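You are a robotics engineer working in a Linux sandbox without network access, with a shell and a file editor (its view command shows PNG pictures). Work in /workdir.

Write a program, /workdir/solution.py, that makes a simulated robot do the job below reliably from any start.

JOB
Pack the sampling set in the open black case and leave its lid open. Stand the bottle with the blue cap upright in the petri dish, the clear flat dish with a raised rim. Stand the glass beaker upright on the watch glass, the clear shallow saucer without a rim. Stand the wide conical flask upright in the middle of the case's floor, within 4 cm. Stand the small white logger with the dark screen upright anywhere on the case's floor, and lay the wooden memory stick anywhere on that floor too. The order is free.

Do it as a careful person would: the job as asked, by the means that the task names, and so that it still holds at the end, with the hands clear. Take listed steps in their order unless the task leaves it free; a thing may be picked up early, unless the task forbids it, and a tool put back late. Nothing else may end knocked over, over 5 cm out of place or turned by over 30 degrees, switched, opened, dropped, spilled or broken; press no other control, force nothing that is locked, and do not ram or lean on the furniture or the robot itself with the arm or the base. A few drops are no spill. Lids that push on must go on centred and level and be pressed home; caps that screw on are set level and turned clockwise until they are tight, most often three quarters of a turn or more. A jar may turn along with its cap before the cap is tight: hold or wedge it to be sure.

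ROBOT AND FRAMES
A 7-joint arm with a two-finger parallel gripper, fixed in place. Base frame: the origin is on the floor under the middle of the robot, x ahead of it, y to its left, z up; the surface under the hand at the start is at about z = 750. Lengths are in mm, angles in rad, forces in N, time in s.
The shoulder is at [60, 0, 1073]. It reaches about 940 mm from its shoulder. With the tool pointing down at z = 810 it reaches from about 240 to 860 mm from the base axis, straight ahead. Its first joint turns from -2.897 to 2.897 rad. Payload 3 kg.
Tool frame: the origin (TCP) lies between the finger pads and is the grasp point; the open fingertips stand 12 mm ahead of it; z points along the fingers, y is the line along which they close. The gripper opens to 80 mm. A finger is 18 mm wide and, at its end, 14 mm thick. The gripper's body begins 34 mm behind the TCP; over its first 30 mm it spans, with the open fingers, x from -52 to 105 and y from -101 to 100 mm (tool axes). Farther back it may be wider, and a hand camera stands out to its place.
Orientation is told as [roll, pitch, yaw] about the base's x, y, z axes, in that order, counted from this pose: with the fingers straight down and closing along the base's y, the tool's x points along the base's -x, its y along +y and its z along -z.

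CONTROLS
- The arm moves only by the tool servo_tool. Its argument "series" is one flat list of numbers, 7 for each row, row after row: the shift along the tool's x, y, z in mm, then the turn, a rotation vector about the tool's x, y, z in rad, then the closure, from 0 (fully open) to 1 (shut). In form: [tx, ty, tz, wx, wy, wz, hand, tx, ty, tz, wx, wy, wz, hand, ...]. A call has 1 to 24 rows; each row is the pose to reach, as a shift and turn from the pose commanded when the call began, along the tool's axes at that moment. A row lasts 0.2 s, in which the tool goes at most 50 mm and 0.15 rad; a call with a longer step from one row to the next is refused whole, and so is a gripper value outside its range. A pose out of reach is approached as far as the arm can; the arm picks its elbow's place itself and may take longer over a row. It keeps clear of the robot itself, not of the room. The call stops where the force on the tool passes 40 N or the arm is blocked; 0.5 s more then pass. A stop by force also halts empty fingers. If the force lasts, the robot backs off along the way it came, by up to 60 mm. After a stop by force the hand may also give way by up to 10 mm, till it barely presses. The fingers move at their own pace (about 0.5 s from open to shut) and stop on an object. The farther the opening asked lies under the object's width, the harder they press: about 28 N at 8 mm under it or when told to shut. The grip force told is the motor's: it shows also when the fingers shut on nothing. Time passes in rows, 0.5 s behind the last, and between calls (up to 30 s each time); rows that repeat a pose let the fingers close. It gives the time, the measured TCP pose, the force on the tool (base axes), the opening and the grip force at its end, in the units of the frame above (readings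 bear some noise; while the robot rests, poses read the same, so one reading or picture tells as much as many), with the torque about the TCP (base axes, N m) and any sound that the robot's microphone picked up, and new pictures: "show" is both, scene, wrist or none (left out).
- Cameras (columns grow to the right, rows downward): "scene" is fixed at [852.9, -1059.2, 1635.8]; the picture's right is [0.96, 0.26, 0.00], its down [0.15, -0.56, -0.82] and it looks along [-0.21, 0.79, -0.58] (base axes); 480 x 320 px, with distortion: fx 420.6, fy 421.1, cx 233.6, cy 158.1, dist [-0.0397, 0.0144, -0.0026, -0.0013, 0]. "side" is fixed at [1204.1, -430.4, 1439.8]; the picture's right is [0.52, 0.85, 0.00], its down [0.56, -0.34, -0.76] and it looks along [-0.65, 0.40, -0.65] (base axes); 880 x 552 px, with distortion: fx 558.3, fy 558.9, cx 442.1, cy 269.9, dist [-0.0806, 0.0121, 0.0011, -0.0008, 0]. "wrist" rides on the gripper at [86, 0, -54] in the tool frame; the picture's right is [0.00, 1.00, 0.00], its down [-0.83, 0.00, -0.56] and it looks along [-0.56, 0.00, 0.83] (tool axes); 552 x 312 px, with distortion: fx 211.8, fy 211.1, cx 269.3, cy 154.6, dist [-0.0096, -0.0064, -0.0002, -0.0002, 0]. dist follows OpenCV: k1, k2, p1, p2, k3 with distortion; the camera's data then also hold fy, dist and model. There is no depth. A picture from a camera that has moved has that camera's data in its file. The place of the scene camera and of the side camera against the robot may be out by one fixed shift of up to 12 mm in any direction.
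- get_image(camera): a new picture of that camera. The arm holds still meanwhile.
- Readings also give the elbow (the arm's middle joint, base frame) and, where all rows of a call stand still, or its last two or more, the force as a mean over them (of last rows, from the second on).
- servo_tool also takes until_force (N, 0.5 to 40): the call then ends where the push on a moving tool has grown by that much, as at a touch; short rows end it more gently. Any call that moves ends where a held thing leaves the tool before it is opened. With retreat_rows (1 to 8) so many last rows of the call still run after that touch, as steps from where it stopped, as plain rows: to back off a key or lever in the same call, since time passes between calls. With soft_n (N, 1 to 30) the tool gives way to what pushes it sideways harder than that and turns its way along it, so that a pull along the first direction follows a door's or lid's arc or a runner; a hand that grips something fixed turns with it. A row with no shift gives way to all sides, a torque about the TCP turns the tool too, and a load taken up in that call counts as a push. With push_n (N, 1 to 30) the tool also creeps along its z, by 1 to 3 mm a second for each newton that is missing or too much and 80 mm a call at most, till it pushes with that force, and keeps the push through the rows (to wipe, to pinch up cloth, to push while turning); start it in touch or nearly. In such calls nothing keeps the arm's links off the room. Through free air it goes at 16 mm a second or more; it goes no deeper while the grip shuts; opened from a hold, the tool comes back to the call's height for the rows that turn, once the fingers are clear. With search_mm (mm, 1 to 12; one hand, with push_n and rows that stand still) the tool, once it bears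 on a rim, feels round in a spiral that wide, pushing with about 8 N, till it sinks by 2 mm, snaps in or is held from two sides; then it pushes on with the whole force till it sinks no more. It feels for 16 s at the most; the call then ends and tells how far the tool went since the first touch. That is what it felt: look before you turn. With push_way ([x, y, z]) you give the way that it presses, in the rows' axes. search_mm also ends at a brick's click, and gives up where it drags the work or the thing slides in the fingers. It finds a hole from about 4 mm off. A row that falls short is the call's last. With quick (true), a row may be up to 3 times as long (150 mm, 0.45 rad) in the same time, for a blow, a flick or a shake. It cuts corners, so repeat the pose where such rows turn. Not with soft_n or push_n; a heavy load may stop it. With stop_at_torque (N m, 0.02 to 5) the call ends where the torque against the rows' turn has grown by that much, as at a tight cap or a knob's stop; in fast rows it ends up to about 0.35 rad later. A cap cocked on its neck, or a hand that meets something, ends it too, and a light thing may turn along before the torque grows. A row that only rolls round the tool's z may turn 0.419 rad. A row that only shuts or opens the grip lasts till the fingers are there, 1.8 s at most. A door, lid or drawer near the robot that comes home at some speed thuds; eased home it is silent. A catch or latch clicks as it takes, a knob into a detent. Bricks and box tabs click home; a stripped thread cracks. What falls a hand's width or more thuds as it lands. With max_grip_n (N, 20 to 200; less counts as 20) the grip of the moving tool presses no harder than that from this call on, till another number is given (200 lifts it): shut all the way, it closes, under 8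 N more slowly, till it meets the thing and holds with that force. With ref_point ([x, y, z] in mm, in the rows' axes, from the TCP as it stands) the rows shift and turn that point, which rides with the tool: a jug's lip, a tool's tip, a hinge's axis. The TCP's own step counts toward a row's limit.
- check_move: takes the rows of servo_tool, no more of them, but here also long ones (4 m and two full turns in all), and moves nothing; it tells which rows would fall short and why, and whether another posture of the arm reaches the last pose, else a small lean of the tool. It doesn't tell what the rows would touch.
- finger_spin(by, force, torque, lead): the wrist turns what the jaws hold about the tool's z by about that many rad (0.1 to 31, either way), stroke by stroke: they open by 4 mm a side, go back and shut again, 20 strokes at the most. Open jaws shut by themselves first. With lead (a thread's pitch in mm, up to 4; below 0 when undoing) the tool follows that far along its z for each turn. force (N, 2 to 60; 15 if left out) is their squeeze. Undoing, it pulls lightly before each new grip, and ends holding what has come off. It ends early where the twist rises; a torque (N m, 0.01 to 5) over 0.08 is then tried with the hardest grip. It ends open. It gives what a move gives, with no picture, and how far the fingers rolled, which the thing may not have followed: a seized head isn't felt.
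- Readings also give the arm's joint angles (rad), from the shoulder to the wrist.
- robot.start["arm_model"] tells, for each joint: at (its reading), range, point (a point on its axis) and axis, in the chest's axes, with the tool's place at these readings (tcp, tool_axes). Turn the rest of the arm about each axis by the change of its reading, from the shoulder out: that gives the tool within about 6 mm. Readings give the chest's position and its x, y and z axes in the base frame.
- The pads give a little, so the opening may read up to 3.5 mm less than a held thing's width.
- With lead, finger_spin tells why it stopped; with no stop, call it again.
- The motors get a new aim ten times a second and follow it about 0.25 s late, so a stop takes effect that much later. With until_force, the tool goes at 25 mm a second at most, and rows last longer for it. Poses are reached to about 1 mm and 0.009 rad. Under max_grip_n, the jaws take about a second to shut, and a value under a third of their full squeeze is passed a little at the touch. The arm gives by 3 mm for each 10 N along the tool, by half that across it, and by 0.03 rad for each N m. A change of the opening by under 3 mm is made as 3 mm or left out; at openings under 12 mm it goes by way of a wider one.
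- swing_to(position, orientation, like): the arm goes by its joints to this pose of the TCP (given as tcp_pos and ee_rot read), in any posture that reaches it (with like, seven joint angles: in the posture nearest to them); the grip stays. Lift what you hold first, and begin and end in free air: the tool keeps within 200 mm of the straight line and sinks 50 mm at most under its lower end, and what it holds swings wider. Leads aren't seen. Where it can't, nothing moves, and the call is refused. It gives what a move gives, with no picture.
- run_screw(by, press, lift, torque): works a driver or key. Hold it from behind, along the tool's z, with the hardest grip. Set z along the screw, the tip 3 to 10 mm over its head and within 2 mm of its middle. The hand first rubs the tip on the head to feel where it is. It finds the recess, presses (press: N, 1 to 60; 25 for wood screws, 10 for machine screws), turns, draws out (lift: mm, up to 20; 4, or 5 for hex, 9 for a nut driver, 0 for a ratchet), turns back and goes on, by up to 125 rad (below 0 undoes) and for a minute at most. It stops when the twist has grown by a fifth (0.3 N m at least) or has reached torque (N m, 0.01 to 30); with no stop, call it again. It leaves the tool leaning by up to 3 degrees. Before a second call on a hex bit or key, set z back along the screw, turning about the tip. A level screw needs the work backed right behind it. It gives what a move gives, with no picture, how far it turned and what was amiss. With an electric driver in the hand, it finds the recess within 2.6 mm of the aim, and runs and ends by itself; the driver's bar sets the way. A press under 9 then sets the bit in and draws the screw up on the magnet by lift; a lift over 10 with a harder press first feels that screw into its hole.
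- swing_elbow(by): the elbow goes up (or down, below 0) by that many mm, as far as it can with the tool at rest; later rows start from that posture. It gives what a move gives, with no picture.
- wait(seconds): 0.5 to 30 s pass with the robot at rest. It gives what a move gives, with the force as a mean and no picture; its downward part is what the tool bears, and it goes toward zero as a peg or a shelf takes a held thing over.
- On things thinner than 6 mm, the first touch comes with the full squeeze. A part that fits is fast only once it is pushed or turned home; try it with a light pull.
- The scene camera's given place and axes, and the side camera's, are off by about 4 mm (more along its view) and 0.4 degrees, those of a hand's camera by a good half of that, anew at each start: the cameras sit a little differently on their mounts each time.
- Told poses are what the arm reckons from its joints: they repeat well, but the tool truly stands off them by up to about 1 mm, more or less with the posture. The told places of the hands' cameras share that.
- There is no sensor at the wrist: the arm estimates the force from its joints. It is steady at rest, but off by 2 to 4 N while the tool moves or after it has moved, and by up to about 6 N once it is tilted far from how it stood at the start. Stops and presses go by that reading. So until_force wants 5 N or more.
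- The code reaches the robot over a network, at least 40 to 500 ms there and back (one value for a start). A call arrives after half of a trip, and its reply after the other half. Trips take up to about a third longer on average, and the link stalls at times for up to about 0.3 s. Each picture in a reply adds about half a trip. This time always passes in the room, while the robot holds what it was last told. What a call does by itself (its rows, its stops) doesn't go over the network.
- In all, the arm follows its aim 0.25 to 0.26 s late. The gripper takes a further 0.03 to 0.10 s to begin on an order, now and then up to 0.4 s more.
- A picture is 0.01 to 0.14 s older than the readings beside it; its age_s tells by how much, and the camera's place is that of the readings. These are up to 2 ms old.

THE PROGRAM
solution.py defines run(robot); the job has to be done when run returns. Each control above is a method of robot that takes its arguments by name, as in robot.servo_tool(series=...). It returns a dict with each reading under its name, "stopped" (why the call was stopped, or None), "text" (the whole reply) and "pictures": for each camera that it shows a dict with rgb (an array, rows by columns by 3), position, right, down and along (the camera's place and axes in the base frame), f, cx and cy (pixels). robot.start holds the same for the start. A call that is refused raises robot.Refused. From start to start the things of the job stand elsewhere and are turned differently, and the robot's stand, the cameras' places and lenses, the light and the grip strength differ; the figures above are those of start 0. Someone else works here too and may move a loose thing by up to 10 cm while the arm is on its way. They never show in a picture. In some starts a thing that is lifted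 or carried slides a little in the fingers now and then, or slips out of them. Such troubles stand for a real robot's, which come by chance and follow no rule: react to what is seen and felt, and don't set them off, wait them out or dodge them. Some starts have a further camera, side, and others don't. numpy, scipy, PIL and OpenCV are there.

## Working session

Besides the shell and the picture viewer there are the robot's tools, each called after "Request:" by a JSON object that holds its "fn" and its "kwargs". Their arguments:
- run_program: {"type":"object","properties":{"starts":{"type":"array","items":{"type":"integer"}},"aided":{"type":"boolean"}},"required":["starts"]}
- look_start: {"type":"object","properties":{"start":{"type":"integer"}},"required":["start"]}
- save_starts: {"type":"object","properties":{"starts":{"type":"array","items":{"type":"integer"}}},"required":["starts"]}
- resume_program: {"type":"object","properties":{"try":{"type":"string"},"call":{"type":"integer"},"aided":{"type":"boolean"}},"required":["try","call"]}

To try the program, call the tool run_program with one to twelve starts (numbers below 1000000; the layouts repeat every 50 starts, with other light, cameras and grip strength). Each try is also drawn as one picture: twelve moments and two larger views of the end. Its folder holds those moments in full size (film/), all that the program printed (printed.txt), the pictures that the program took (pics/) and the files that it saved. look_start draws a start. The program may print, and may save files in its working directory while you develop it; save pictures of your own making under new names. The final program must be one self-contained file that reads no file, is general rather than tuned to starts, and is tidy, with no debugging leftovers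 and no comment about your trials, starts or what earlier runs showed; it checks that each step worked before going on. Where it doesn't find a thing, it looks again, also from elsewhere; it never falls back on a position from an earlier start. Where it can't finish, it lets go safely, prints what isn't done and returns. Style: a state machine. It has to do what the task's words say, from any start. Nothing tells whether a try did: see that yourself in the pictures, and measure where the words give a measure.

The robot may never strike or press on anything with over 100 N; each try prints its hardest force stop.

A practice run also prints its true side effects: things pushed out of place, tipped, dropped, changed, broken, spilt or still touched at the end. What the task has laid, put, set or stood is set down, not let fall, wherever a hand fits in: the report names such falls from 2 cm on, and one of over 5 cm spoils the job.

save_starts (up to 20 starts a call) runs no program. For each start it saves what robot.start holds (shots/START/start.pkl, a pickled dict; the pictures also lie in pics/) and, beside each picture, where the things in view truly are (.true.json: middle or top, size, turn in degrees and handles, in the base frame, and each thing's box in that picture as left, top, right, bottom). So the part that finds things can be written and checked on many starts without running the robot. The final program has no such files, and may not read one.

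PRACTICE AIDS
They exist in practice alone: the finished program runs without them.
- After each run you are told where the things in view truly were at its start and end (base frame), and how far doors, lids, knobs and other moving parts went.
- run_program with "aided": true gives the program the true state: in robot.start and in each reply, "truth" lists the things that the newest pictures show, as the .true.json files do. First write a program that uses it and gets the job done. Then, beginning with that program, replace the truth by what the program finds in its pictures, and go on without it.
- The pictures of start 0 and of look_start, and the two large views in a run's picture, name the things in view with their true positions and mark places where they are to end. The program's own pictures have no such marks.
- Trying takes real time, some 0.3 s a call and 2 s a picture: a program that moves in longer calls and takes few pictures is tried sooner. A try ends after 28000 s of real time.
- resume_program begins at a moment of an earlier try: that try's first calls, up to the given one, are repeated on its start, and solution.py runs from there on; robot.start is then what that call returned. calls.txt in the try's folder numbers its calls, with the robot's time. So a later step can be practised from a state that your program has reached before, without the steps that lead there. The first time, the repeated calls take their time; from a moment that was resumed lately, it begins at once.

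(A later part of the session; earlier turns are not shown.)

```bash
cd /workdir && cat x/dev.py lib.py sm.sh ed.py drw.py t23.py t22.py; ls runs | tr '\n' ' '; ls /tmp/w*.pkl
```

```text
import pickle,time,traceback
NAMES={'water bottle':BOTTLE,'lab beaker':BEAKER,'conical flask':FLASK,'room logger':LOGGER,'wooden memory stick':STICK,'petri dish':PETRI,'watch glass':WATCH_GLASS,'white memory stick':WHITE_STICK}
TN={v:k for k,v in NAMES.items()}
class Rec:
    def __init__(self,robot):
        self.r=robot;self.start=robot.start;self.Refused=robot.Refused;self.log=[('start',{},robot.start,'')];self.T={};self.tag='';self.f=open('log.txt','w');self.cur=None;self.notes=[];self.up(robot.start)
    def up(self,r):
        for t in r.get('truth',[]):
            n=t['name']+(' body' if t['name']=='tool case' and 'top' not in t else '');o=self.T.get(n);c=lambda t:np.array(t.get('centre',t.get('top')))
            if o and 'lot tag' not in n and 'cap' not in n and 'vial' not in n and 'key' not in n and (np.abs(c(o)-c(t)).max()>3 or abs(o.get('tilt',0)-t.get('tilt',0))>3) and not(n==self.cur and self.tag.split()[0] in('grasp','carry','set_down','check','try_hold','aim','shift')):
                self.say('  MOVED',n,c(o),c(t),t.get('tilt'));(self.tag[-3:]=='box' and 'box' in n) or self.notes.append(f'moved {n} {np.linalg.norm(c(o)-c(t)):.0f} t{t.get("tilt")} @{self.tag}')
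            self.T[n]=t
    def say(self,*a): print(*a,file=self.f,flush=True)
    def __getattr__(self,n):
        def call(**k):
            try: r=getattr(self.r,n)(**k)
            except self.Refused as e: self.say('REFUSED',n,e);self.notes.append('refused');raise
            self.log.append((n,k,r,self.tag))
            if 'time' in r:
                st=r['stopped'] or ''
                if st and 'as much as was asked' not in st: self.notes.append(f'stop@{self.tag}:{st[:60]}')
                self.say('   ',len(self.log)-1,n[:5],round(r['time']),r['tcp_pos'],r['force'],r['opening'],r['finger_force'],st[:100],[l[:90] for l in r['text'].split('\n') if l.split(':')[0] not in ('time','tcp_pos','ee_rot','force','wrist_torque','opening','finger_force','joint angles','elbow','chest position','chest axes','mean force',"joints allow a turn about the tool's z of") and not l.startswith('stopped') and l] or '')
            else:
                t=[t for t in r.get('truth',[]) if t['name']==self.cur]
                self.say('   ',len(self.log)-1,'pic',*([t[0]['centre'],t[0]['foot_top_z'],t[0]['yaw'],t[0]['tilt']] if t else []))
            self.up(r)
            return r
        return call
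def err(R,kind,frame):
    t=R.T.get(TN.get(kind))
    if not t: return '?'
    e=frame[:2,3]-t['centre'][:2];y=np.degrees(yaw_of(frame))-t['yaw']
    return f'e{e} z{frame[2,3]-t["foot_top_z"][0]:.0f}'+(f' y{(y+180)%360-180:.0f}' if kind in(LOGGER,STICK,WHITE_STICK) else '')
def spy(R):
    kind_of={k.looks:k for k in NAMES.values()}
    search,confirm,box,pick,fw,fc=Looks.search,Scout.confirm,find_box,plan_picking,find_workstation,find_case
    def s(self,views,*a,**k):
        t0=time.time();f,g=search(self,views,*a,**k);kd=kind_of.get(self);R.say('  search',kd and kd.name,len(views),f'{g:.2f}',err(R,kd,f),f'{time.time()-t0:.1f}s');return f,g
    def c(self,kind,view,*a):
        known=spot_frame(self.world.spots[kind]);f,g=kind.looks.refit(known,[view],self.world.blinds());ok=confirm(self,kind,view,*a)
        R.say('  confirm',kind.name,ok,f'{g:.2f} shift {np.linalg.norm((f-known)[:3,3]):.1f}','single',err(R,kind,f),'now',err(R,kind,spot_frame(self.world.spots[kind])),f'spout {(np.degrees(self.world.spots[kind][3])-R.T.get(TN[kind],{}).get("yaw",0))%360-180:.0f}' if kind is BEAKER else '');return ok
    fs=Scout.find_spout
    def sp(self):
        r=fs(self);e=(np.degrees(self.world.spots[BEAKER][3])-R.T[TN[BEAKER]]['yaw'])%360-180;R.say('  spout',r,round(e))
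        if r and abs(e)>20: R.notes.append(f'spout{e:.0f}')
        return r
    Scout.find_spout=sp
    sh,sl,fe=Scout.shows,slide_in_hand,Scout.finds_elsewhere
    def shows(self,kind,view,least,leeway):
        ok=sh(self,kind,view,least,leeway)
        if least<0.2:
            known=spot_frame(self.world.spots[kind]);f,g=kind.looks.refit(known,[view],self.world.blinds());R.say('  shows',kind.name,ok,f'{g:.2f} shift {np.linalg.norm((f-known)[:3,3]):.1f}')
        return ok
    def slide(kind,frame,tool,view):
        r=sl(kind,frame,tool,view);t=R.T[TN[kind]];true=np.array([*t['centre'][:2],t['foot_top_z'][0]])-frame[:3,3];R.say('  slide',r,'true',true,t['tilt'])
        if r.any() or np.linalg.norm(true)>5: R.notes.append(f'slide@{R.tag} {r} true{true}')
        return r
    def elsewhere(self,dish,*a):
        r=fe(self,dish,*a)
        if r: R.notes.append(f'elsewhere {dish.name} @{R.tag} {err(R,dish,spot_frame(self.world.spots[dish]))}')
        return r
    Scout.shows,Scout.finds_elsewhere=shows,elsewhere;globals().update(slide_in_hand=slide)
    def b(*a):
        r=box(*a);R.say('  box',f'{r[1]:.2f}',r[0] and r[0][0].frame[:3,3],[(t['centre'],t['yaw'],t['tilt']) for n,t in R.T.items() if 'box' in n]);return r
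    def p(w,k,*a):
        t0=time.time();r=pick(w,k,*a);R.say('  plan',k.name,r and f'w{r[0].width} tilt{np.degrees(r[1][4]):.0f} n{len(r[2])}',f'{time.time()-t0:.0f}s')
        if not r and 'noplan '+k.name[:6] not in R.notes: R.notes.append('noplan '+k.name[:6])
        return r
    def w(*a): r=fw(*a);R.say('  ws',r[0][:2,3],f'{np.degrees(yaw_of(r[0])):.1f} {r[1]:.2f}');return r
    def cs(*a): r=fc(*a);R.say('  case',r[0][:2,3],f'{np.degrees(yaw_of(r[0])):.1f} {r[1]:.2f}',R.T.get('tool case'));return r
    Looks.search,Scout.confirm=s,c;globals().update(find_box=b,plan_picking=p,find_workstation=w,find_case=cs)
def verdict(R):
    T=R.T;out=[]
    try:
        t=T['tool case'];c=t.get('centre',t.get('top'));C=flat_pose(c[0],c[1],750,np.radians(t['yaw']))
        for k in PACKING_ORDER:
            t=T[TN[k]];p=apply(inverse(C),[t['centre']])[0];z=t['foot_top_z'][0]
            d=np.linalg.norm(np.array(t['centre'][:2])-T[TN[DISH_FOR[k]]]['centre'][:2]) if k in DISH_FOR else np.hypot(*p[:2])
            ok=t['tilt']<5 and (d<9 if k in DISH_FOR else abs(z-754)<2 and (d<40 if k is FLASK else abs(p[0])<130 and abs(p[1])<110))
            out.append(f'{k.name[:3]}'+(f'{d:.0f}' if k not in(STICK,LOGGER) else '')+('' if ok else f'!BAD(z{z:.0f},t{t["tilt"]})'))
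    except KeyError as e: out.append(f'no truth {e}')
    return ' '.join(out)
def run(robot):
    np.set_printoptions(suppress=True,precision=1,linewidth=250)
    R=Rec(robot);spy(R);t0=time.time();states=[];worlds=[]
    try:
        P=Packer(R);state=P.survey
        while state:
            R.cur=TN.get(P.kind);R.tag=state.__name__+' '+(P.kind.name.split()[-1] if P.kind else '');R.say(R.tag)
            w=P.world;worlds.append(dict(tag=R.tag,n=len(R.log),ws=w.workstation,case=w.case,spots={k.name:v for k,v in w.spots.items()},packed=[k.name for k in w.packed],box=[(b.half,b.frame) for b in w.box],joints=P.arm.joints,opening=P.arm.opening,held=P.move and P.move.held,path=P.path))
            if state.__name__ not in('survey','inspect_case','choose','examine','approach','grasp','try_hold','aim','carry','set_down','check','review','finish'): R.notes.append(R.tag)
            state=state()
    except Exception: R.say(traceback.format_exc());R.notes.append('CRASH '+traceback.format_exc().split('\n')[-2])
    finally:
        pickle.dump(R.log,open('log.pkl','wb'));pickle.dump(worlds,open('worlds.pkl','wb'))
        R.say('SUMMARY',verdict(R),f'{time.time()-t0:.0f}s calls{len(R.log)}','; '.join(R.notes))
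import build,time,sys,os
from util import *
exec(compile(build.source(),'all','exec'))
np.set_printoptions(suppress=True,linewidth=200,precision=2)
def sviews(s,cams=('scene','side','wrist')):
    d=start(s);return [View(d['pictures'][c],np.array(d['joint angles']),d['opening'],told_frame(d['pictures'][c]) if c=='wrist' else None) for c in cams]
def wrap(a): return (a+np.pi)%(2*np.pi)-np.pi
def truecase(s):
    c,a=casepose(truth(s));return flat_pose(c[0],c[1],750,a)
def rtool(r): return pose(Rotation.from_euler("xyz", r["ee_rot"]).as_matrix() @ TOOL_DOWN, r["tcp_pos"])
def shots(run,tags=None):
    "pictures of a recorded run: dicts with view, tag, truth, tool, opening, n"
    log=pickle.load(open(f'/workdir/runs/{run}/log.pkl','rb'));out=[];last=None;r=log[0][2];T={}
    M=camera_mount(r['pictures']['wrist'],np.array(r['joint angles']),rtool(r),r['opening'])
    for n,(name,args,r,tag) in enumerate(log):
        if 'time' in r: last=r
        T={**T,**{t['name']:t for t in r.get('truth',[])}}
        for c,p in (r.get('pictures') or {}).items():
            if tags and not any((tag or 'start').endswith(t) for t in tags): continue
            v=View(p,np.array(last['joint angles']),last['opening'],rtool(last)@M if c=='wrist' else None)
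            out.append(dict(view=v,cam=c,tag=tag or 'start',truth={t['name']:t for t in r.get('truth',[])},all=T,n=n,opening=last['opening'],joints=np.array(last['joint angles']),tool=rtool(last)))
    return out
def bgr(v,g=.7): return np.ascontiguousarray(gam(v.rgb[...,::-1].astype(np.uint8),g))
def runs(*pre): return [r for r in sorted(os.listdir('/workdir/runs')) if r[:3] in pre and os.path.exists(f'/workdir/runs/{r}/log.pkl')]
def tc(S):
    for sh in S:
        if 'tool case' in sh['truth']:
            t=sh['truth']['tool case'];c=t.get('centre',t.get('top'));return flat_pose(c[0],c[1],750,np.radians(t['yaw']))
def tframe(t): return flat_pose(*t['centre'][:2],t['foot_top_z'][0],np.radians(t['yaw']))
def alltruth(s):
    T={}
    for k in (s%50,s%50+50):
        if os.path.exists(f'/workdir/shots/{k}'): T={**truth(k),**T}
    return T
def truews(s,T=None):
    T={**alltruth(s),**(T or {})}
    if 'space key' in T:
        k=np.array(T['space key']['centre']);a=0 if k[1]>400 else -np.pi/4
        return flat_pose(*(k-turn(2,a)@[355-360,424-582,0])[:2],750,a)
KN={k.name:k for k in PACKING_ORDER+[WHITE_STICK,PETRI,WATCH_GLASS,BOX]}
def lworld(run,tag=None,i=-1):
    "World as the program knew it when it entered a state"
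    W=pickle.load(open(f'/workdir/runs/{run}/worlds.pkl','rb'));d=[x for x in W if tag is None or x['tag'].startswith(tag)][i];w=World()
    w.workstation,w.case,w.spots,w.packed,w.unseen=d['ws'],d['case'],{KN[k]:v for k,v in d['spots'].items()},{KN[k] for k in d['packed']},[]
    w.box=[Block(-h,h,f) for h,f in d['box']]
    if w.box: w.spots[BOX]=Footprint(w.box).spot
    return w,d
#!/bin/bash
# summary lines of a run group
for d in /workdir/runs/$1_*; do echo "$(basename $d | sed 's/_start/ /') $(grep SUMMARY $d/log.txt | cut -c9-${2:-330})"; done
def sub(f,a,b):
    f='/workdir/'+f;s=open(f).read();assert s.count(a)==1,(f,s.count(a),a[:80]);open(f,'w').write(s.replace(a,b))
from lib import *
def load(n):
    ws,case,spots,box,q=pickle.load(open(f'/tmp/w{n}.pkl','rb'));w=World();w.unseen=[];w.workstation,w.case=ws,case;w.spots={KN[k]:v for k,v in spots.items()};w.box=[Block(-h,h,f) for h,f in box];w.spots[BOX]=Footprint(w.box).spot;return w,q
def draw(w,extra=(),s=1.0):
    im=np.full((int(330*s),int(380*s),3),255,np.uint8);P=lambda p:np.round((w.in_case(p)[:,:2]*(1,-1)+(190,165))*s).astype(np.int32)
    def blk(b,c): cv2.polylines(im,[cv2.convexHull(P(apply(b.frame,grid(*[[-h,h] for h in b.half]))))],True,c,1)
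    for b in placed(CASE_WALLS,w.case): blk(b,(0,0,0))
    for b in w.box: blk(b,(0,0,255))
    for b in extra: blk(b,(0,160,0))
    for k,sp in w.spots.items():
        if k is BOX: continue
        if k in(STICK,LOGGER): blk(k.solids[0].placed(spot_frame(sp)),(0,120,200))
        else: cv2.circle(im,tuple(map(int,P(sp[None,:3])[0])),int(k.radius*s),(255,0,0),1)
    cv2.circle(im,tuple(map(int,P(w.case[None,:3,3])[0])),int(40*s),(180,180,180),1)
    d=unit(w.in_case(np.array([[0,0,750.]]))[0,:2]*(1,-1));cv2.arrowedLine(im,tuple(map(int,((190,165)+d*140)*s)),tuple(map(int,((190,165)+d*162)*s)),(200,0,200),2)
    return im
if __name__=='__main__':
    ims=[];lab=[]
    for n in (50,68,57,52,67,86):
        w,q=load(n);ims.append(draw(w));lab.append(str(n));L=inverse(w.case)@w.box[0].frame
        c=apply(L,grid(*[[-h,h] for h in w.box[0].half]));b=w.in_case(apply(w.box[1].frame,grid(*[[-h,h] for h in w.box[1].half])))
        print(n,'x',L[:3,0],'z',L[:3,2],'lid z',c[:,2].min().round(),c[:,2].max().round(),'body z',b[:,2].min().round(),b[:,2].max().round(),'r',np.hypot(*w.case[:2,3]).round())
    mont(ims,3,'v/a.png',1,lab)
from drw import *
import inspect
src=open('src/g_zroom.py').read();i=src.index('def plan_box_shift');j=src.index('def plan_box_push')
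exec(src[i:j].replace("    if not len(keep)","    print(len(keep),len(clear),way[keep],spare[keep],world.in_case(spots[keep,:3]),np.degrees(spots[keep,3]-home[3]),'minway',way[spare>0].min())\n    if not len(keep)").replace("    tracks =","    print(world.in_case(landings[:,:3]))\n    tracks ="))
for r,t in (('010_start126','approach'),('010_start118','choose'),('010_start150','approach')):
    w,d=lworld(r,t,0);print(r,w.in_case([w.spots[BOX][:3]]),w.in_case([w.spots[WATCH_GLASS][:3]]));m=plan_box_shift(w,Footprint(w.box).spot,d['joints'],80);print(m and m.held)
from lib import *
from mont import mont
TN={'stick':('wooden memory stick',STICK),'logger':('room logger',LOGGER),'beaker':('lab beaker',BEAKER),'bottle':('water bottle',BOTTLE),'flask':('conical flask',FLASK)}
HELD=(20,20,20,0,0,0)
def inhand(kind,view,frame,tool):
    side=np.cross(tool[:3,1],UP)
    m=kind.looks.matcher()
    fits=[fit(moved(frame,a*side+b*UP),[view],m,HELD,(9,6,3)) for a,b in grid([-12,-6,0,6,12],[0,-6,-12,-18,-24,-30])]
    return fit(frame,[view],m,HELD,(4,3)),max(fits,key=lambda f:f[1])
ims=[]
for run in runs(*sys.argv[1:]):
    W=pickle.load(open(f'runs/{run}/worlds.pkl','rb'))
    for s in shots(run):
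        if not s['tag'].startswith('carry'): continue
        name,kind=TN[s['tag'].split()[1]];d=[x for x in W if x['n']<=s['n']][-1]
        frame=s['tool']@inverse(stance_pose(d['held']));t=s['all'][name];v=s['view']
        (f0,g0),(f1,g1)=inhand(kind,v,frame,s['tool'])
        tr=tframe(t)[:3,3]
        o=f"{run[-3:]} {kind.name[:6]} t{np.degrees(d['held'][4]):3.0f} true{(tr-frame[:3,3]).round()} near {g0:.2f} {(f0[:3,3]-tr).round()} best {g1:.2f} {(f1[:3,3]-tr).round()}"
        if kind in DISH_FOR:
            dish=DISH_FOR[kind];fr=spot_frame(d['spots'][dish.name]);bl=placed(CASE_WALLS+[LID],d['case'])+placed(kind.solids,frame)
            f,g=dish.looks.refit(fr,[v],bl);vis=v.sees(apply(fr,ring(dish.radius,12)),bl).mean()
            gs=[dish.looks.refit(moved(fr,(*x[:2],0)),[v],bl)[1] for x in ring(25,0,8)]
            o+=f' dish {g:.2f} vis {vis:.2f} sh {np.linalg.norm((f-fr)[:3,3]):.1f} false {max(gs):.2f}'
        print(o,flush=True)
004_start0 005_start0 005_start3 006_start10 006_start3 006_start8 007_start50 007_start52 007_start55 007_start57 007_start67 007_start68 007_start75 007_start79 007_start85 007_start86 008_start103 008_start108 009_start101 009_start103 009_start104 009_start109 009_start113 009_start114 009_start115 009_start119 010_start102 010_start117 010_start118 010_start126 010_start136 010_start143 010_start150 010_start151 011_start152 012_start112 012_start117 012_start120 012_start121 012_start122 012_start128 012_start151 012_start168 /tmp/w50.pkl
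/tmp/w52.pkl
/tmp/w55.pkl
/tmp/w57.pkl
/tmp/w67.pkl
/tmp/w68.pkl
/tmp/w75.pkl
/tmp/w79.pkl
/tmp/w85.pkl
/tmp/w86.pkl
```

```bash
cd /workdir && cat src/c_view.py src/d_find.py src/d_looks.py src/d_more.py
```

```text
# ---------------------------------------------------------------- pictures

def blur(image, sigma):
    return cv2.GaussianBlur(image, (0, 0), sigma)


def told_frame(picture):
    axes = np.array([picture[k] for k in ("right", "down", "along")]).T
    return pose(Rotation.from_matrix(axes).as_matrix(), picture["position"])


class View:
    """One picture with its camera, and the parts of it that the robot itself doesn't cover."""

    def __init__(self, picture, joints, opening, on_wrist_at=None):
        self.on_wrist = on_wrist_at is not None
        self.frame = on_wrist_at if self.on_wrist else told_frame(picture)
        self.focal = np.array([picture["f"], picture.get("fy", picture["f"])])
        self.centre = np.array([picture["cx"], picture["cy"]])
        self.dist = np.array(picture.get("dist", np.zeros(5)), float)
        self.rgb = np.asarray(picture["rgb"], np.float32)
        self.free = self.unmasked(link_frames(joints), opening)
        grey = self.rgb.mean(2)
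        light = (grey > np.percentile(grey, 80)) & (grey < 250) & (self.free > 0)
        self.white = np.median(self.rgb[light], 0) if light.sum() > 50 else np.full(3, 200.0)
        self.white = (self.white * max(1.0, 150 / self.white.mean())).astype(np.float32)
        self.grey = grey / self.white.mean()
        self.tone, self.shade = np.sqrt(self.grey + 0.02), np.log(self.grey + 0.08)
        red, green, blue = np.moveaxis(blur(self.rgb, 0.6) / self.white, 2, 0)
        self.blue = (blue - np.maximum(red, green)) / (blue + 0.08)
        self.wood = np.minimum(red - blue, 2.5 * np.minimum(green - blue, red - green)) / (red + 0.08)

    @property
    def eye(self):
        return self.frame[:3, 3]

    def unmasked(self, frames, opening):
        hand = hand_balls(opening)[:-3]
        centres, radii = apply(frames[7], hand[:, :3]), hand[:, 3] + 1.5
        if not self.on_wrist:
            arm, arm_radii = arm_balls(frames)
            trunk = np.vstack([segment(SHOULDER - 330 * UP, SHOULDER, 6), segment(SHOULDER, frames[2, :3, 3], 5)])
            centres = np.vstack([centres, arm, trunk])
            radii = np.concatenate([radii, arm_radii, np.full(len(trunk), 95.0)])
        free = np.ones(self.rgb.shape[:2], np.float32)
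        depth = (centres - self.eye) @ self.frame[:3, 2]
        for pixel, radius, z in zip(self.project(centres), radii, depth):
            if z > 25 and pixel[0] > -5000:
                cv2.circle(free, tuple(int(v) for v in np.round(pixel)), int(radius * self.focal[0] / z + 1), 0, -1)
        free[:2], free[-2:], free[:, :2], free[:, -2:] = 0, 0, 0, 0
        return free

    def project(self, points):
        """Pixels of the points; those well outside the lens's field land far off the picture."""
        p = (points - self.eye) @ self.frame[:3, :3]
        depth = np.maximum(p[..., 2], 1e-3)
        x, y = p[..., 0] / depth, p[..., 1] / depth
        r = x * x + y * y
        k1, k2, p1, p2, k3 = self.dist
        gain = 1 + r * (k1 + r * (k2 + r * k3))
        bent = np.stack([x * gain + 2 * p1 * x * y + p2 * (r + 2 * x * x),
                         y * gain + 2 * p2 * x * y + p1 * (r + 2 * y * y)], -1)
        return np.where((r < 3)[..., None], self.centre + self.focal * bent, -1e4)

    def on_level(self, pixels, z):
        """Where the pixels' rays meet the level z."""
        matrix = np.array([[self.focal[0], 0, self.centre[0]], [0, self.focal[1], self.centre[1]], [0, 0, 1]])
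        flat = cv2.undistortPoints(np.asarray(pixels, float).reshape(-1, 1, 2), matrix, self.dist)[:, 0]
        rays = np.column_stack([flat, np.ones(len(flat))]) @ self.frame[:3, :3].T
        return self.eye + rays * ((z - self.eye[2]) / np.minimum(rays[:, 2], -1e-3))[:, None]

    @staticmethod
    def read(image, pixels):
        """The image's values at the pixels (..., 2), zero outside."""
        flat = pixels.reshape(-1, 2).astype(np.float32)
        spare = 512 - len(flat) % 512
        rows = np.vstack([flat, np.zeros((spare, 2), np.float32)]).reshape(-1, 512, 2)
        values = cv2.remap(image, rows, None, cv2.INTER_LINEAR).reshape((-1,) + image.shape[2:])
        return values[:len(flat)].reshape(pixels.shape[:-1] + image.shape[2:])

    def sees(self, points, solids=(), pixels=None):
        """Which points lie in the picture, behind neither the robot nor one of the solids."""
        seen = self.read(self.free, self.project(points) if pixels is None else pixels) > 0.99
        for solid in solids:
            if seen.any():
                seen[seen] = ~solid.hides(self.eye, points[seen])
        return seen

    def darkness(self):
        return np.clip((0.62 - blur(self.grey, 0.8)) / 0.3, 0, 1)


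class Chart:
    """A level grid of cells round a point, on which pictures are laid flat."""

    def __init__(self, middle, reach, cell):
        self.cell = cell
        steps = np.arange(-round(reach / cell), round(reach / cell) + 1) * cell
        self.xy = np.stack(np.meshgrid(middle[0] + steps, middle[1] + steps), -1)
        self.shape = self.xy.shape[:2]

    def points(self, z):
        return np.dstack([self.xy, np.broadcast_to(z, self.shape)])

    def lay(self, view, image, z, solids=()):
        """The image as it falls on the level z, and the cells that the view sees."""
        points = self.points(z)
        pixels = view.project(points)
        return view.read(image, pixels), view.sees(points, solids, pixels).astype(np.float32)

    def shifts(self, layer, offsets):
        """For each offset, the layer's values at that offset from every cell."""
        steps = np.round(np.asarray(offsets)[:, :2] / self.cell).astype(int)
        pad = np.abs(steps).max()
        wide = np.pad(layer, pad)
        return [wide[y:y + self.shape[0], x:x + self.shape[1]] for x, y in steps + pad]

    def peaks(self, score, count=1, apart=0.0):
        """The cells and values of the highest scores, each that far from the better ones."""
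        found = []
        for _ in range(count):
            at = np.unravel_index(np.argmax(score), self.shape)
            if score[at] > 0 or not found:
                found.append((at, float(score[at])))
                score = np.where(np.abs(self.xy - self.xy[at]).max(-1) < apart, 0, score) if count > 1 else score
        return found


def search_pattern(views, pattern, chart, allowed, count=12):
    """The level poses at which a pattern of (points, weight) best matches the pictures' dark parts."""
    layers = {}
    maps = [view.darkness() - 0.5 for view in views]
    for z in {p[2] for points, _ in pattern for p in points}:
        laid = [chart.lay(view, image, BENCH_Z + z) for view, image in zip(views, maps)]
        layers[z] = sum(value * seen for value, seen in laid) / (sum(seen for _, seen in laid) + 0.5)
    found = []
    for yaw in np.radians(np.arange(0, 360, 5)):
        score = 0
        for points, weight in pattern:
            turned = points @ turn(2, yaw).T
            for z in set(points[:, 2]):
                score = score + sum(chart.shifts(layers[z], turned[points[:, 2] == z])) * weight / len(points)
        for at, value in chart.peaks(np.where(allowed(yaw), score, -np.inf)):
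            found.append((value, flat_pose(*chart.xy[at], BENCH_Z, yaw)))
    return distinct(found, 20, 0.15, count)


def distinct(scored, apart, turned, count):
    """The best of the (score, frame) pairs, leaving out those close to a better one."""
    kept = []
    for score, frame in sorted(scored, key=lambda pair: -pair[0]):
        if len(kept) < count and not any(np.linalg.norm(frame[:3, 3] - other[:3, 3]) < apart
                                         and np.abs(frame[:3, :3] - other[:3, :3]).max() < turned
                                         for _, other in kept):
            kept.append((score, frame))
    return kept


# ---------------------------------------------------------------- fitting outlines to pictures

def block_edges(block, eye, spacing=9.0):
    """Points on those edges of a block that face the eye: places, directions, and ways out of the block."""
    local_eye = block.local(eye)
    found = [np.zeros((0, 9))]
    for axis in range(3):
        i, j = (axis + 1) % 3, (axis + 2) % 3
        length = block.half[axis] - 4
        for si, sj in grid([-1, 1], [-1, 1]):
            if si * local_eye[i] > block.half[i] or sj * local_eye[j] > block.half[j]:
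                rows = np.zeros((int(2 * length / spacing) + 2, 9))
                rows[:, axis], rows[:, 3 + axis] = np.linspace(-length, length, len(rows)), 1
                rows[:, [i, j]], rows[:, [6 + i, 6 + j]] = (si * block.half[i], sj * block.half[j]), (si, sj)
                found.append(rows)
    rows = np.vstack(found)
    rot = block.frame[:3, :3]
    return apply(block.frame, rows[:, :3]), rows[:, 3:6] @ rot.T, rows[:, 6:] @ rot.T


def ring_edges(frame, radius, z, count=48):
    out = ring(1, 0, count) @ frame[:3, :3].T
    return apply(frame, ring(radius, z, count)), np.cross(frame[:3, 2], out), out


def outline(corners, eye, count=60):
    """Points along the outline of a convex body, as the eye sees it: places, directions and ways out."""
    rays = corners - eye
    flat = rays @ np.linalg.svd(rays.mean(0)[None])[2].T
    if np.ptp(np.sign(flat[:, 0])) or np.abs(flat[:, 0]).min() < 10:
        return np.zeros((3, 0, 3))
    flat = flat[:, 1:] / flat[:, :1]
    order = cv2.convexHull(flat.astype(np.float32), returnPoints=False)[:, 0]
    order = np.append(order, order[0])
    run = np.append(0, np.cumsum(np.linalg.norm(np.diff(flat[order], axis=0), axis=1)))
    side, share = np.divmod(np.interp((np.arange(count) + 0.5) / count * run[-1], run, np.arange(len(run))), 1)
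    first, second = corners[order[side.astype(int)]], corners[order[side.astype(int) + 1]]
    points, along = first + share[:, None] * (second - first), unit(second - first)
    out = unit(np.cross(along, points - eye))
    return points, along, out * np.sign(((points - corners.mean(0)) * out).sum(1))[:, None]


class Match:
    """For points on a model's edges, the pixels across each edge at which the picture shows it."""

    def __init__(self, view, edges, image, response, reach, solids=()):
        points, along, out = edges
        seen = view.sees(points + 0.5 * out, solids)
        points, along, out = points[seen], along[seen], out[seen]
        pixels = view.project(points)
        tangent = view.project(points + along) - pixels
        tangent /= np.linalg.norm(tangent, axis=1, keepdims=True) + 1e-9
        normal = tangent[:, ::-1] * (1, -1)
        normal *= np.where(((view.project(points + out) - pixels) * normal).sum(1) < 0, -1, 1)[:, None]
        steps = np.arange(-2 * reach - 6, 2 * reach + 7) / 2
        across = pixels[:, None] + steps[:, None] * normal[:, None]
        profile = np.mean([view.read(image, across + k * tangent[:, None]) for k in (-1.5, 0, 1.5)], 0)
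        strength = response(profile) * (view.read(view.free, across) > 0.99)
        strength = (strength * (1 - 0.4 * (steps / reach) ** 2))[:, 5:-5]
        rows, best = np.arange(len(points)), np.argmax(strength[:, 1:-1], 1) + 1
        left, top, right = (strength[rows, best + k] for k in (-1, 0, 1))
        shift = steps[5:-5][best] + 0.25 * np.clip((left - right) / np.minimum(left - 2 * top + right, -1e-6), -1, 1)
        self.view, self.points, self.normal = view, points, normal
        self.target = pixels + shift[:, None] * normal
        self.weight = np.clip(top, 0, 1) * (top >= np.maximum(left, right))

    def misses(self, change=np.eye(4)):
        """Pixels by which the points, once moved by the change, lie off what was seen."""
        return ((self.view.project(apply(change, self.points)) - self.target) * self.normal).sum(1)


def slid(profile, k):
    return np.roll(profile, -k, 1)


def step_up(scale):
    """Response to an edge where the image rises on the way out of the model."""
    return lambda p: (slid(p, 2) + slid(p, 3) - slid(p, -2) - slid(p, -3)) / (2 * scale)


def step_down(scale):
    return step_up(-scale)


def any_step(scale):
    return lambda p: np.abs(step_up(scale)(p))


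def ridge(inner, middle, outer):
    """By how much the middle is darker or lighter than both its sides."""
    return np.maximum(np.minimum(inner, outer) - middle, middle - np.maximum(inner, outer))


def line(scale):
    """Response to a thin line."""
    return lambda p: ridge(slid(p, -5), (slid(p, -1) + p + slid(p, 1)) / 3, slid(p, 5)) / scale


def robust_step(misses, weight, spreads, soft):
    """The parameter step that makes misses(step) small, with outliers played down."""
    spreads = np.asarray(spreads, float)
    base = misses(np.zeros(len(spreads)))
    jac = np.column_stack([(misses(1e-3 * row) - base) / 1e-3 for row in np.diag(spreads)])
    step = np.zeros(len(spreads))
    for k in range(6):
        w = weight / (1 + ((base + jac @ step) / (soft * (3 if k < 2 else 1))) ** 2)
        step = -np.linalg.solve(jac.T @ (jac * w[:, None]) + np.eye(len(step)), jac.T @ (w * base))
    return step * spreads


def nudge(frame, step):
    """The change that shifts a frame by step[:3] and turns it by step[3:], along and about its own axes."""
    return frame @ pose(from_rotvec(step[3:]), step[:3]) @ np.linalg.inv(frame)


LEVEL = (20, 20, 0, 0, 0, 0.2)
SLIDE = (20, 20, 0, 0, 0, 0)
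SHIFT = (20, 20, 20, 0, 0, 0)


def fit(frame, views, matcher, freedom, reaches):
    """Fit a model's frame to the views; also the share of its seen edge points that then agree."""
    free = np.flatnonzero(freedom)
    for reach in reaches:
        matches = [m for view in views for m in matcher(view, frame, reach)]
        weight = np.concatenate([m.weight for m in matches] + [[]])
        if weight.sum() < 3:
            return frame, 0.0

        def change(step):
            return nudge(frame, np.bincount(free, step, 6))

        def misses(step):
            return np.concatenate([m.misses(change(step)) for m in matches])

        step = robust_step(misses, weight, np.array(freedom)[free], max(0.6, reach / 5))
        agreed = (weight * (np.abs(misses(step)) < 1.2)).sum() / (len(weight) + 10)
        frame = change(step) @ frame
    return frame, float(agreed)


PAD_CORNER = (10.0, 8.73, -5.4)


def camera_mount(picture, joints, tool, opening):
    """The hand camera's pose in the tool frame, set right by the edges of the dark finger pads."""
    view = View(picture, joints, opening, told_frame(picture))
    view.free[:] = 1
    x, y, z = PAD_CORNER
    run = np.linspace(2.5, 14, 7)
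    rows = np.array([row for side in (1, -1) for d in run for row in (
        (x, side * (opening / 2 + y), z + d, 0, 0, 1, 0, side, 0),
        (x - d, side * (opening / 2 + y), z, 1, 0, 0, 0, side, 0))])
    edges = apply(tool, rows[:, :3]), rows[:, 3:6] @ tool[:3, :3].T, rows[:, 6:] @ tool[:3, :3].T
    for reach in (14, 8, 4, 3):
        match = Match(view, edges, view.grey, step_up(0.2), reach)
        step = robust_step(lambda s: match.misses(inverse(nudge(view.frame, s))),
                           match.weight, (2, 2, 3, 0.004, 0.004, 0.004), max(0.5, reach / 6))
        view.frame = nudge(view.frame, step) @ view.frame
    return inverse(tool) @ view.frame


# ---------------------------------------------------------------- finding the workstation and the case

def rectangle(x0, y0, x1, y1, z, count=8):
    corners = [(x0, y0, z), (x1, y0, z), (x1, y1, z), (x0, y1, z), (x0, y0, z)]
    return np.vstack([segment(a, b, count + 1)[:-1] for a, b in zip(corners, corners[1:])])


def lid_points(xs, lengths):
    points = apply(HINGE, grid(xs, -np.array(lengths), [-9]))
    points[:, 2] = np.round(points[:, 2])
    return points


WORKSTATION_PATTERN = [
    (np.vstack([rectangle(-138, -195, 286, -44, 20), segment((-100, -119, 20), (250, -119, 20), 8)]), 1.0),
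    (grid([15, 90, 170, 250, 323], [15, 70, 130], [90]), 0.7),
    (np.vstack([segment((-175, -200, 0), (-175, 100, 0), 8), segment((-160, -230, 0), (150, -225, 0), 8),
                segment((-160, 5, 0), (-40, 5, 0), 4)]), -1.0),
    (grid([-290, -230], [-230, -120, 0, 120], [0]), -0.5),
]
CASE_PATTERN = [
    (np.vstack([rectangle(-133, -113, 133, 113, 20), grid([-60, 60], [-50, 30], [20])]), 1.0),
    (lid_points([-130, -60, 60, 130], [60, 150, 235]), 0.8),
    (np.vstack([segment((-170, 100, 20), (-170, -130, 20), 8), segment((-150, -150, 20), (150, -150, 20), 9),
                segment((170, 100, 20), (170, -130, 20), 8)]), -1.0),
    (np.vstack([lid_points([-170, 170], [60, 150, 235]), lid_points([-120, -60, 0, 60, 120], [280])]), -0.4),
]


WORKSTATION_HULLS = [grid([0, 336], [-2, 293], [4, COMPUTER_TOP]),
                     apply(KEYBOARD.frame, np.vstack([grid([-223, 223], [-87], [-8, -3]), grid([-223, 223], [87], [-8, 6])]))]
CASE_HULLS = [rounded(144, 124.5, 12.5, 10, 39), apply(HINGE, rounded(144, 124.5, 12.5, -17, -3) - (0, 125, 0))]


def dark_outline(hulls, blocks, others=()):
    """A matcher for the outlines of dark bodies, which fill the blocks, against the light bench."""
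    def matcher(view, frame, reach):
        return [Match(view, outline(apply(frame, hull), view.eye, 80), view.grey, step_up(0.3), reach,
                      placed(blocks[:k] + blocks[k + 1:], frame) + list(others)) for k, hull in enumerate(hulls)]
    return matcher


def best_dark_fit(views, guesses, matcher):
    """Of the scored guesses, the one that fits best: its frame and its share of agreeing edges."""
    fits = [(score, *fit(frame, views, matcher, LEVEL, (10, 6, 4))) for score, frame in guesses]
    return max(fits, key=lambda f: 0.5 * f[0] + f[2])[1:]


def find_workstation(views):
    chart = Chart((450, 0), 950, 12)

    def faces_robot(yaw):
        robot = -chart.xy @ turn(2, yaw)[:2, :2]
        return (robot[..., 1] < -350) & (np.linalg.norm(robot, axis=-1) < 1000)

    guesses = search_pattern(views, WORKSTATION_PATTERN, chart, faces_robot)
    return best_dark_fit(views, guesses, dark_outline(WORKSTATION_HULLS, [COMPUTER, KEYBOARD]))


def find_case(views, workstation):
    chart = Chart((450, 0), 900, 10)
    cells = chart.points(BENCH_Z + 10)
    room = np.min([s.distance(cells) for s in placed([KEYBOARD, COMPUTER, ANALYSER], workstation)], 0)
    allowed = (room > 110) & (np.abs(np.hypot(cells[..., 0], cells[..., 1]) - 650) < 300)
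    guesses = search_pattern(views, CASE_PATTERN, chart, lambda yaw: allowed)
    return best_dark_fit(views, guesses, dark_outline(CASE_HULLS, [CASE_BODY, LID]))


# ---------------------------------------------------------------- how the things look

def body(corners, count=48):
    return lambda frame, eye: outline(apply(frame, corners), eye, count)


def hoop(radius, z, count=48):
    return lambda frame, eye: ring_edges(frame, radius, z, count)


def front(corners, count=32):
    """The outline of a face that shows only from the frame's -y."""
    def edges(frame, eye):
        facing = unit(frame[:3, 3] - eye) @ frame[:3, 1] > 0.25
        return outline(apply(frame, corners), eye, count) if facing else np.zeros((3, 0, 3))
    return edges


def patch_clue(layer, low, high, z, radius):
    """Where a patch of that radius, z over the ground, is high in one of the view's layers."""
    def clue(view, chart, ground, solids):
        flat, seen = chart.lay(view, np.clip((getattr(view, layer) - low) / (high - low), 0, 1), ground + z, solids)
        sigma = radius / 2 / chart.cell
        return blur(flat, sigma) - 0.6 * blur(flat, 3 * sigma), seen
    return clue


def ring_clue(radius, z, contrast, scale):
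    """Where a ring of that radius, z over the ground, stands out by some contrast across it."""
    def clue(view, chart, ground, solids):
        fine = chart.cell * view.focal[0] / max(view.eye[2] - np.median(ground) - z, 60)
        flat, seen = chart.lay(view, blur(view.tone, 0.45 * fine + 0.1), ground + z, solids)
        seen = cv2.erode(seen, np.ones((5, 5)))
        bands = [chart.shifts(flat, ring(radius + step, 0, 32)) for step in (-4, 0, 4)]
        masks = chart.shifts(seen, ring(radius, 0, 32))
        total = sum(np.clip(contrast(*band) / scale, 0, 1) * mask for *band, mask in zip(*bands, masks))
        return blur(total / (sum(masks) + 4), 0.7), sum(masks) / 32
    return clue


class Looks:
    """Clues to where a thing may be, the turns worth trying, the least fit, and its parts: edges, layer and response."""

    def __init__(self, clues, turns, least, *parts):
        self.clues, self.least, self.parts = clues, least, parts
        self.yaws = np.arange(turns) * 2 * np.pi / turns
        self.freedom = LEVEL if turns > 1 else SLIDE

    def matcher(self, solids=()):
        return lambda view, frame, reach: [
            Match(view, shape(frame, view.eye), getattr(view, layer), response, reach, solids)
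            for shape, layer, response in self.parts]

    def refit(self, frame, views, solids=(), reaches=(5, 3)):
        return fit(frame, views, self.matcher(solids), self.freedom, reaches)

    def search(self, views, chart, ground, allowed, solids=(), count=9):
        """The frame on the ground's allowed cells that fits the views best, and how well."""
        clues = [clue(view, chart, ground, solids) for clue in self.clues for view in views]
        score = sum(value * seen for value, seen in clues) / (sum(seen for _, seen in clues) + 0.5)
        solids = [s for s in solids if any(s.hides(v.eye, chart.points(ground + 9)[::8, ::8]).any() for v in views)]
        fits = [self.refit(flat_pose(*chart.xy[at], ground[at], yaw), views, solids, (5, 3) if len(self.yaws) == 1 else (9, 6))
                for at, _ in chart.peaks(score * allowed, count, 18) for yaw in self.yaws]
        fits = [self.refit(frame, views, solids) for _, frame in distinct([f[::-1] for f in fits], 3, 0.1, 3)]
        return max(fits, key=lambda f: f[1])


def lathe(*rings):
    return np.vstack([ring(radius, z) for radius, z in rings])


def upright_slab(half_x, half_z, radius, z, *ys):
    return rounded(half_x, half_z, radius, *ys)[:, [0, 2, 1]] + z * UP


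def spout_yaw(frame, views):
    """The way in which the beaker's rim bulges."""
    score, steps = np.zeros(72), np.arange(72)
    for view in views:
        circles = np.array([apply(frame, ring(radius, 94, 72)) for radius in np.arange(28, 45, 0.5)])
        tone = view.read(blur(view.tone, 0.6), view.project(circles))
        lines = ridge(tone[:-12], tone[6:-6], tone[12:]).clip(0) * view.sees(circles[16])
        rim = median_filter(lines[:11].argmax(0), 15, mode="wrap")
        for k, bulge in ((-2, 3), (-1, 6), (0, 8), (1, 6), (2, 3)):
            score += np.roll((lines[rim + bulge, steps] - lines[rim, steps]) / (lines.max(0) + 0.05), k)
    return yaw_of(frame) + np.radians(5 * np.argmax(score))


def lighter_inside(inner, middle, outer):
    return np.maximum(inner, middle) - outer


def unlike_inside(inner, middle, outer):
    return np.abs(inner - outer)


BOTTLE_LOOKS = Looks([patch_clue("blue", 0.15, 0.35, 135, 22)], 1, 0.55,
                     (body(lathe((23.3, 116), (23.3, 141.3))), "blue", step_down(0.2)),
                     (body(lathe((34, 1), (35, 6), (35, 96)), 24), "tone", any_step(0.06)))
BEAKER_LOOKS = Looks([ring_clue(34.5, 94, ridge, 0.07)], 1, 0.55, (hoop(34.1, 93.3), "tone", line(0.08)),
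                     (body(lathe((33.5, 0.5), (35.3, 88)), 24), "tone", any_step(0.06)))
FLASK_LOOKS = Looks([ring_clue(16.2, 143, ridge, 0.06), ring_clue(41.5, 3, unlike_inside, 0.05)], 1, 0.55,
                    (hoop(16.2, 143, 32), "tone", line(0.06)),
                    (body(lathe((41.5, 0), (41.2, 8.5), (19, 100)), 32), "tone", any_step(0.05)))
LOGGER_LOOKS = Looks([patch_clue("tone", 0.55, 0.8, 74, 14)], 12, 0.55,
                     (body(upright_slab(34, 37.3, 12, 38, -13.5, 13.5)), "tone", step_down(0.15)),
                     (front(upright_slab(30, 34, 9.5, 38, -14)), "tone", step_up(0.2)))
STICK_LOOKS = Looks([patch_clue("wood", 0.15, 0.35, 8, 12)], 12, 0.5,
                    (body(rounded(11, 26.3, 3, 1.5, 9.5) - (0, 6.3, 0), 40), "wood", step_down(0.2)),
                    (body(grid([-6, 6], [20, 32], [3, 7]), 10), "tone", step_down(0.15)))
WHITE_STICK_LOOKS = Looks([patch_clue("tone", 0.55, 0.8, 7, 10)], 12, 0.62,
                          (body(rounded(9.5, 16.5, 3, 1.5, 7) - (0, 6, 0), 36), "tone", step_down(0.2)),
                          (body(grid([-6, 6], [10.5, 22.5], [2, 6]), 10), "tone", step_down(0.15)))
PETRI_LOOKS = Looks([ring_clue(44, 10, lighter_inside, 0.03)], 1, 0.35,
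                    (body(lathe((44.3, 1.5), (44, 14))), "tone", step_down(0.03)), (hoop(43.5, 13), "tone", line(0.03)))
WATCH_GLASS_LOOKS = Looks([ring_clue(38.5, 11, lighter_inside, 0.03)], 1, 0.4, (hoop(40, 11.2), "tone", step_down(0.03)))


# ---------------------------------------------------------------- a black box that may stand in or by the case

BOX_LID = Block((-76, -43.5, -14), (76, 43.5, 14))
BOX_BODY = Block((-72.5, -40, -23), (72.5, 40, 23))
BODY_IN_LID = pose(at=(0, 0, -15))
BOX_LEAST = 0.58
TUMBLE = (20, 20, 20, 0.15, 0.15, 0.15)
LEVELS = np.arange(44, 141, 6.0)
CASE_EDGES = [rounded(144, 124.5, 12.5, 39), rounded(139, 119, 9, 39), rounded(138, 118, 9, 4), rounded(144, 124.5, 12.5, 8)]


def flat_slopes(view, chart, case):
    """The picture's slopes at each level and cell, scaled to 1 at a clear edge, and where they count."""
    unexplained = np.ones_like(view.free)
    for corners in CASE_EDGES:
        pixels = view.project(outline(apply(case, corners), view.eye, 100)[0])
        for a, b in zip(pixels, np.roll(pixels, 1, 0)):
            if min(a[0], b[0]) > -5000:
                cv2.line(unexplained, tuple(int(v) for v in a.round()), tuple(int(v) for v in b.round()), 0, 3)
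    layers = np.dstack([blur(view.shade, 1.0), unexplained])
    laid = [chart.lay(view, layers, BENCH_Z + z, [LID.placed(case)]) for z in LEVELS]
    seen = np.array([cv2.erode(mask, np.ones((3, 3))) * flat[..., 1] for flat, mask in laid])
    dy, dx = np.gradient(np.array([flat[..., 0] for flat, _ in laid]), axis=(1, 2))
    size = np.hypot(dx, dy) + 1e-6
    rise = (chart.xy - view.eye[:2]) / (view.eye[2] - BENCH_Z - LEVELS)[:, None, None, None]
    strength = np.clip(size / 0.04 - 0.25, 0, 1)
    strength *= np.clip(3 - 3 * np.array([blur(layer, 3.5) for layer in strength]), 0, 1) * seen
    return dx / size, dy / size, ((dx * rise[..., 0] + dy * rise[..., 1]) / size).astype(np.float32), strength, seen


def box_guesses(views, case):
    """Poses of the box's lid whose top edges the views support, with the box lying flat or on its long side."""
    chart, pad = Chart(case[:2, 3], 330, 3.5), np.array([30, 30, 4])
    slopes = [flat_slopes(view, chart, case) for view in views]
    sights = np.maximum(sum(s[4] for s in slopes) + 0.3, 2)

    def votes(way):
        way = way.astype(np.float32)
        total = sum(strength * np.maximum(1 - 7 * (x * way[0] + y * way[1] + z * way[2]) ** 2, 0)
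                    for x, y, z, strength, _ in slopes)
        return np.pad((total / sights) ** 1.5, pad[::-1, None])

    def mean_along(volume, ends, count, level):
        steps = np.round(segment(*ends, count) / (chart.cell, chart.cell, 6)).astype(int) + pad
        return sum(volume[z + level, y:y + chart.shape[0], x:x + chart.shape[1]] for x, y, z in steps) / count

    found, near_case = [], CASE_BODY.placed(case).distance(chart.points(BENCH_Z)) < 120
    for heading in np.radians(np.arange(0, 180, 5)):
        across = votes(turn(2, heading)[:, 1])
        for pitch in np.radians([-14, 0, 14]):
            rot = turn(2, heading) @ turn(1, pitch)
            along = votes(rot[:, 0])
            for half, height, rolls in ((43.5, 49, [0]), (14, 87, [QUARTER, -QUARTER])):
                foot = LEVELS - height * np.cos(pitch) - 76 * abs(np.sin(pitch))
                for level in np.flatnonzero((np.abs(foot - 7) < 9) | ((np.abs(foot - 40) < 6) & (pitch == 0))):
                    score = sum(mean_along(along, grid([-66, 66], [s * half], [0]) @ rot.T, 6, level)
                                + 0.6 * mean_along(across, grid([75 * s], [6 - half, half - 6], [0]) @ rot.T, 3, level)
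                                for s in (1, -1))
                    found += [(value, pose(rot, (*chart.xy[at], BENCH_Z + LEVELS[level])) @ pose(turn(0, roll), (0, 0, half - 57.5)))
                              for at, value in chart.peaks(score * near_case) for roll in rolls]
    return distinct(found, 10, 0.15, 30)


def block_matcher(block, solids):
    return lambda view, frame, reach: [
        Match(view, block_edges(block.placed(frame), view.eye), view.shade, any_step(0.12), reach, solids)]


def fit_box(lid, views, solids):
    """The box's lid and body as blocks fitted to the views, and how well they agree."""
    base = lid @ BODY_IN_LID
    for reaches in ((8, 5), (4, 3)):
        lid, top = fit(lid, views, block_matcher(BOX_LID, solids + [BOX_BODY.placed(base)]), TUMBLE, reaches)
        base, low = fit(lid @ BODY_IN_LID, views, block_matcher(BOX_BODY, solids + [BOX_LID.placed(lid)]),
                        (1, 1, 1, 0.01, 0.01, 0.01), reaches)
    return [BOX_LID.placed(lid), BOX_BODY.placed(base)], 0.75 * top + 0.25 * low


def find_box(views, case):
    """The box's blocks, or none if it isn't about the case, and how well the best guess agrees with the views."""
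    solids = placed(CASE_WALLS + [LID], case)
    blocks, agreed = max((fit_box(lid, views, solids) for _, lid in box_guesses(views, case)), key=lambda f: f[1])
    return (blocks if agreed > BOX_LEAST else []), agreed
```

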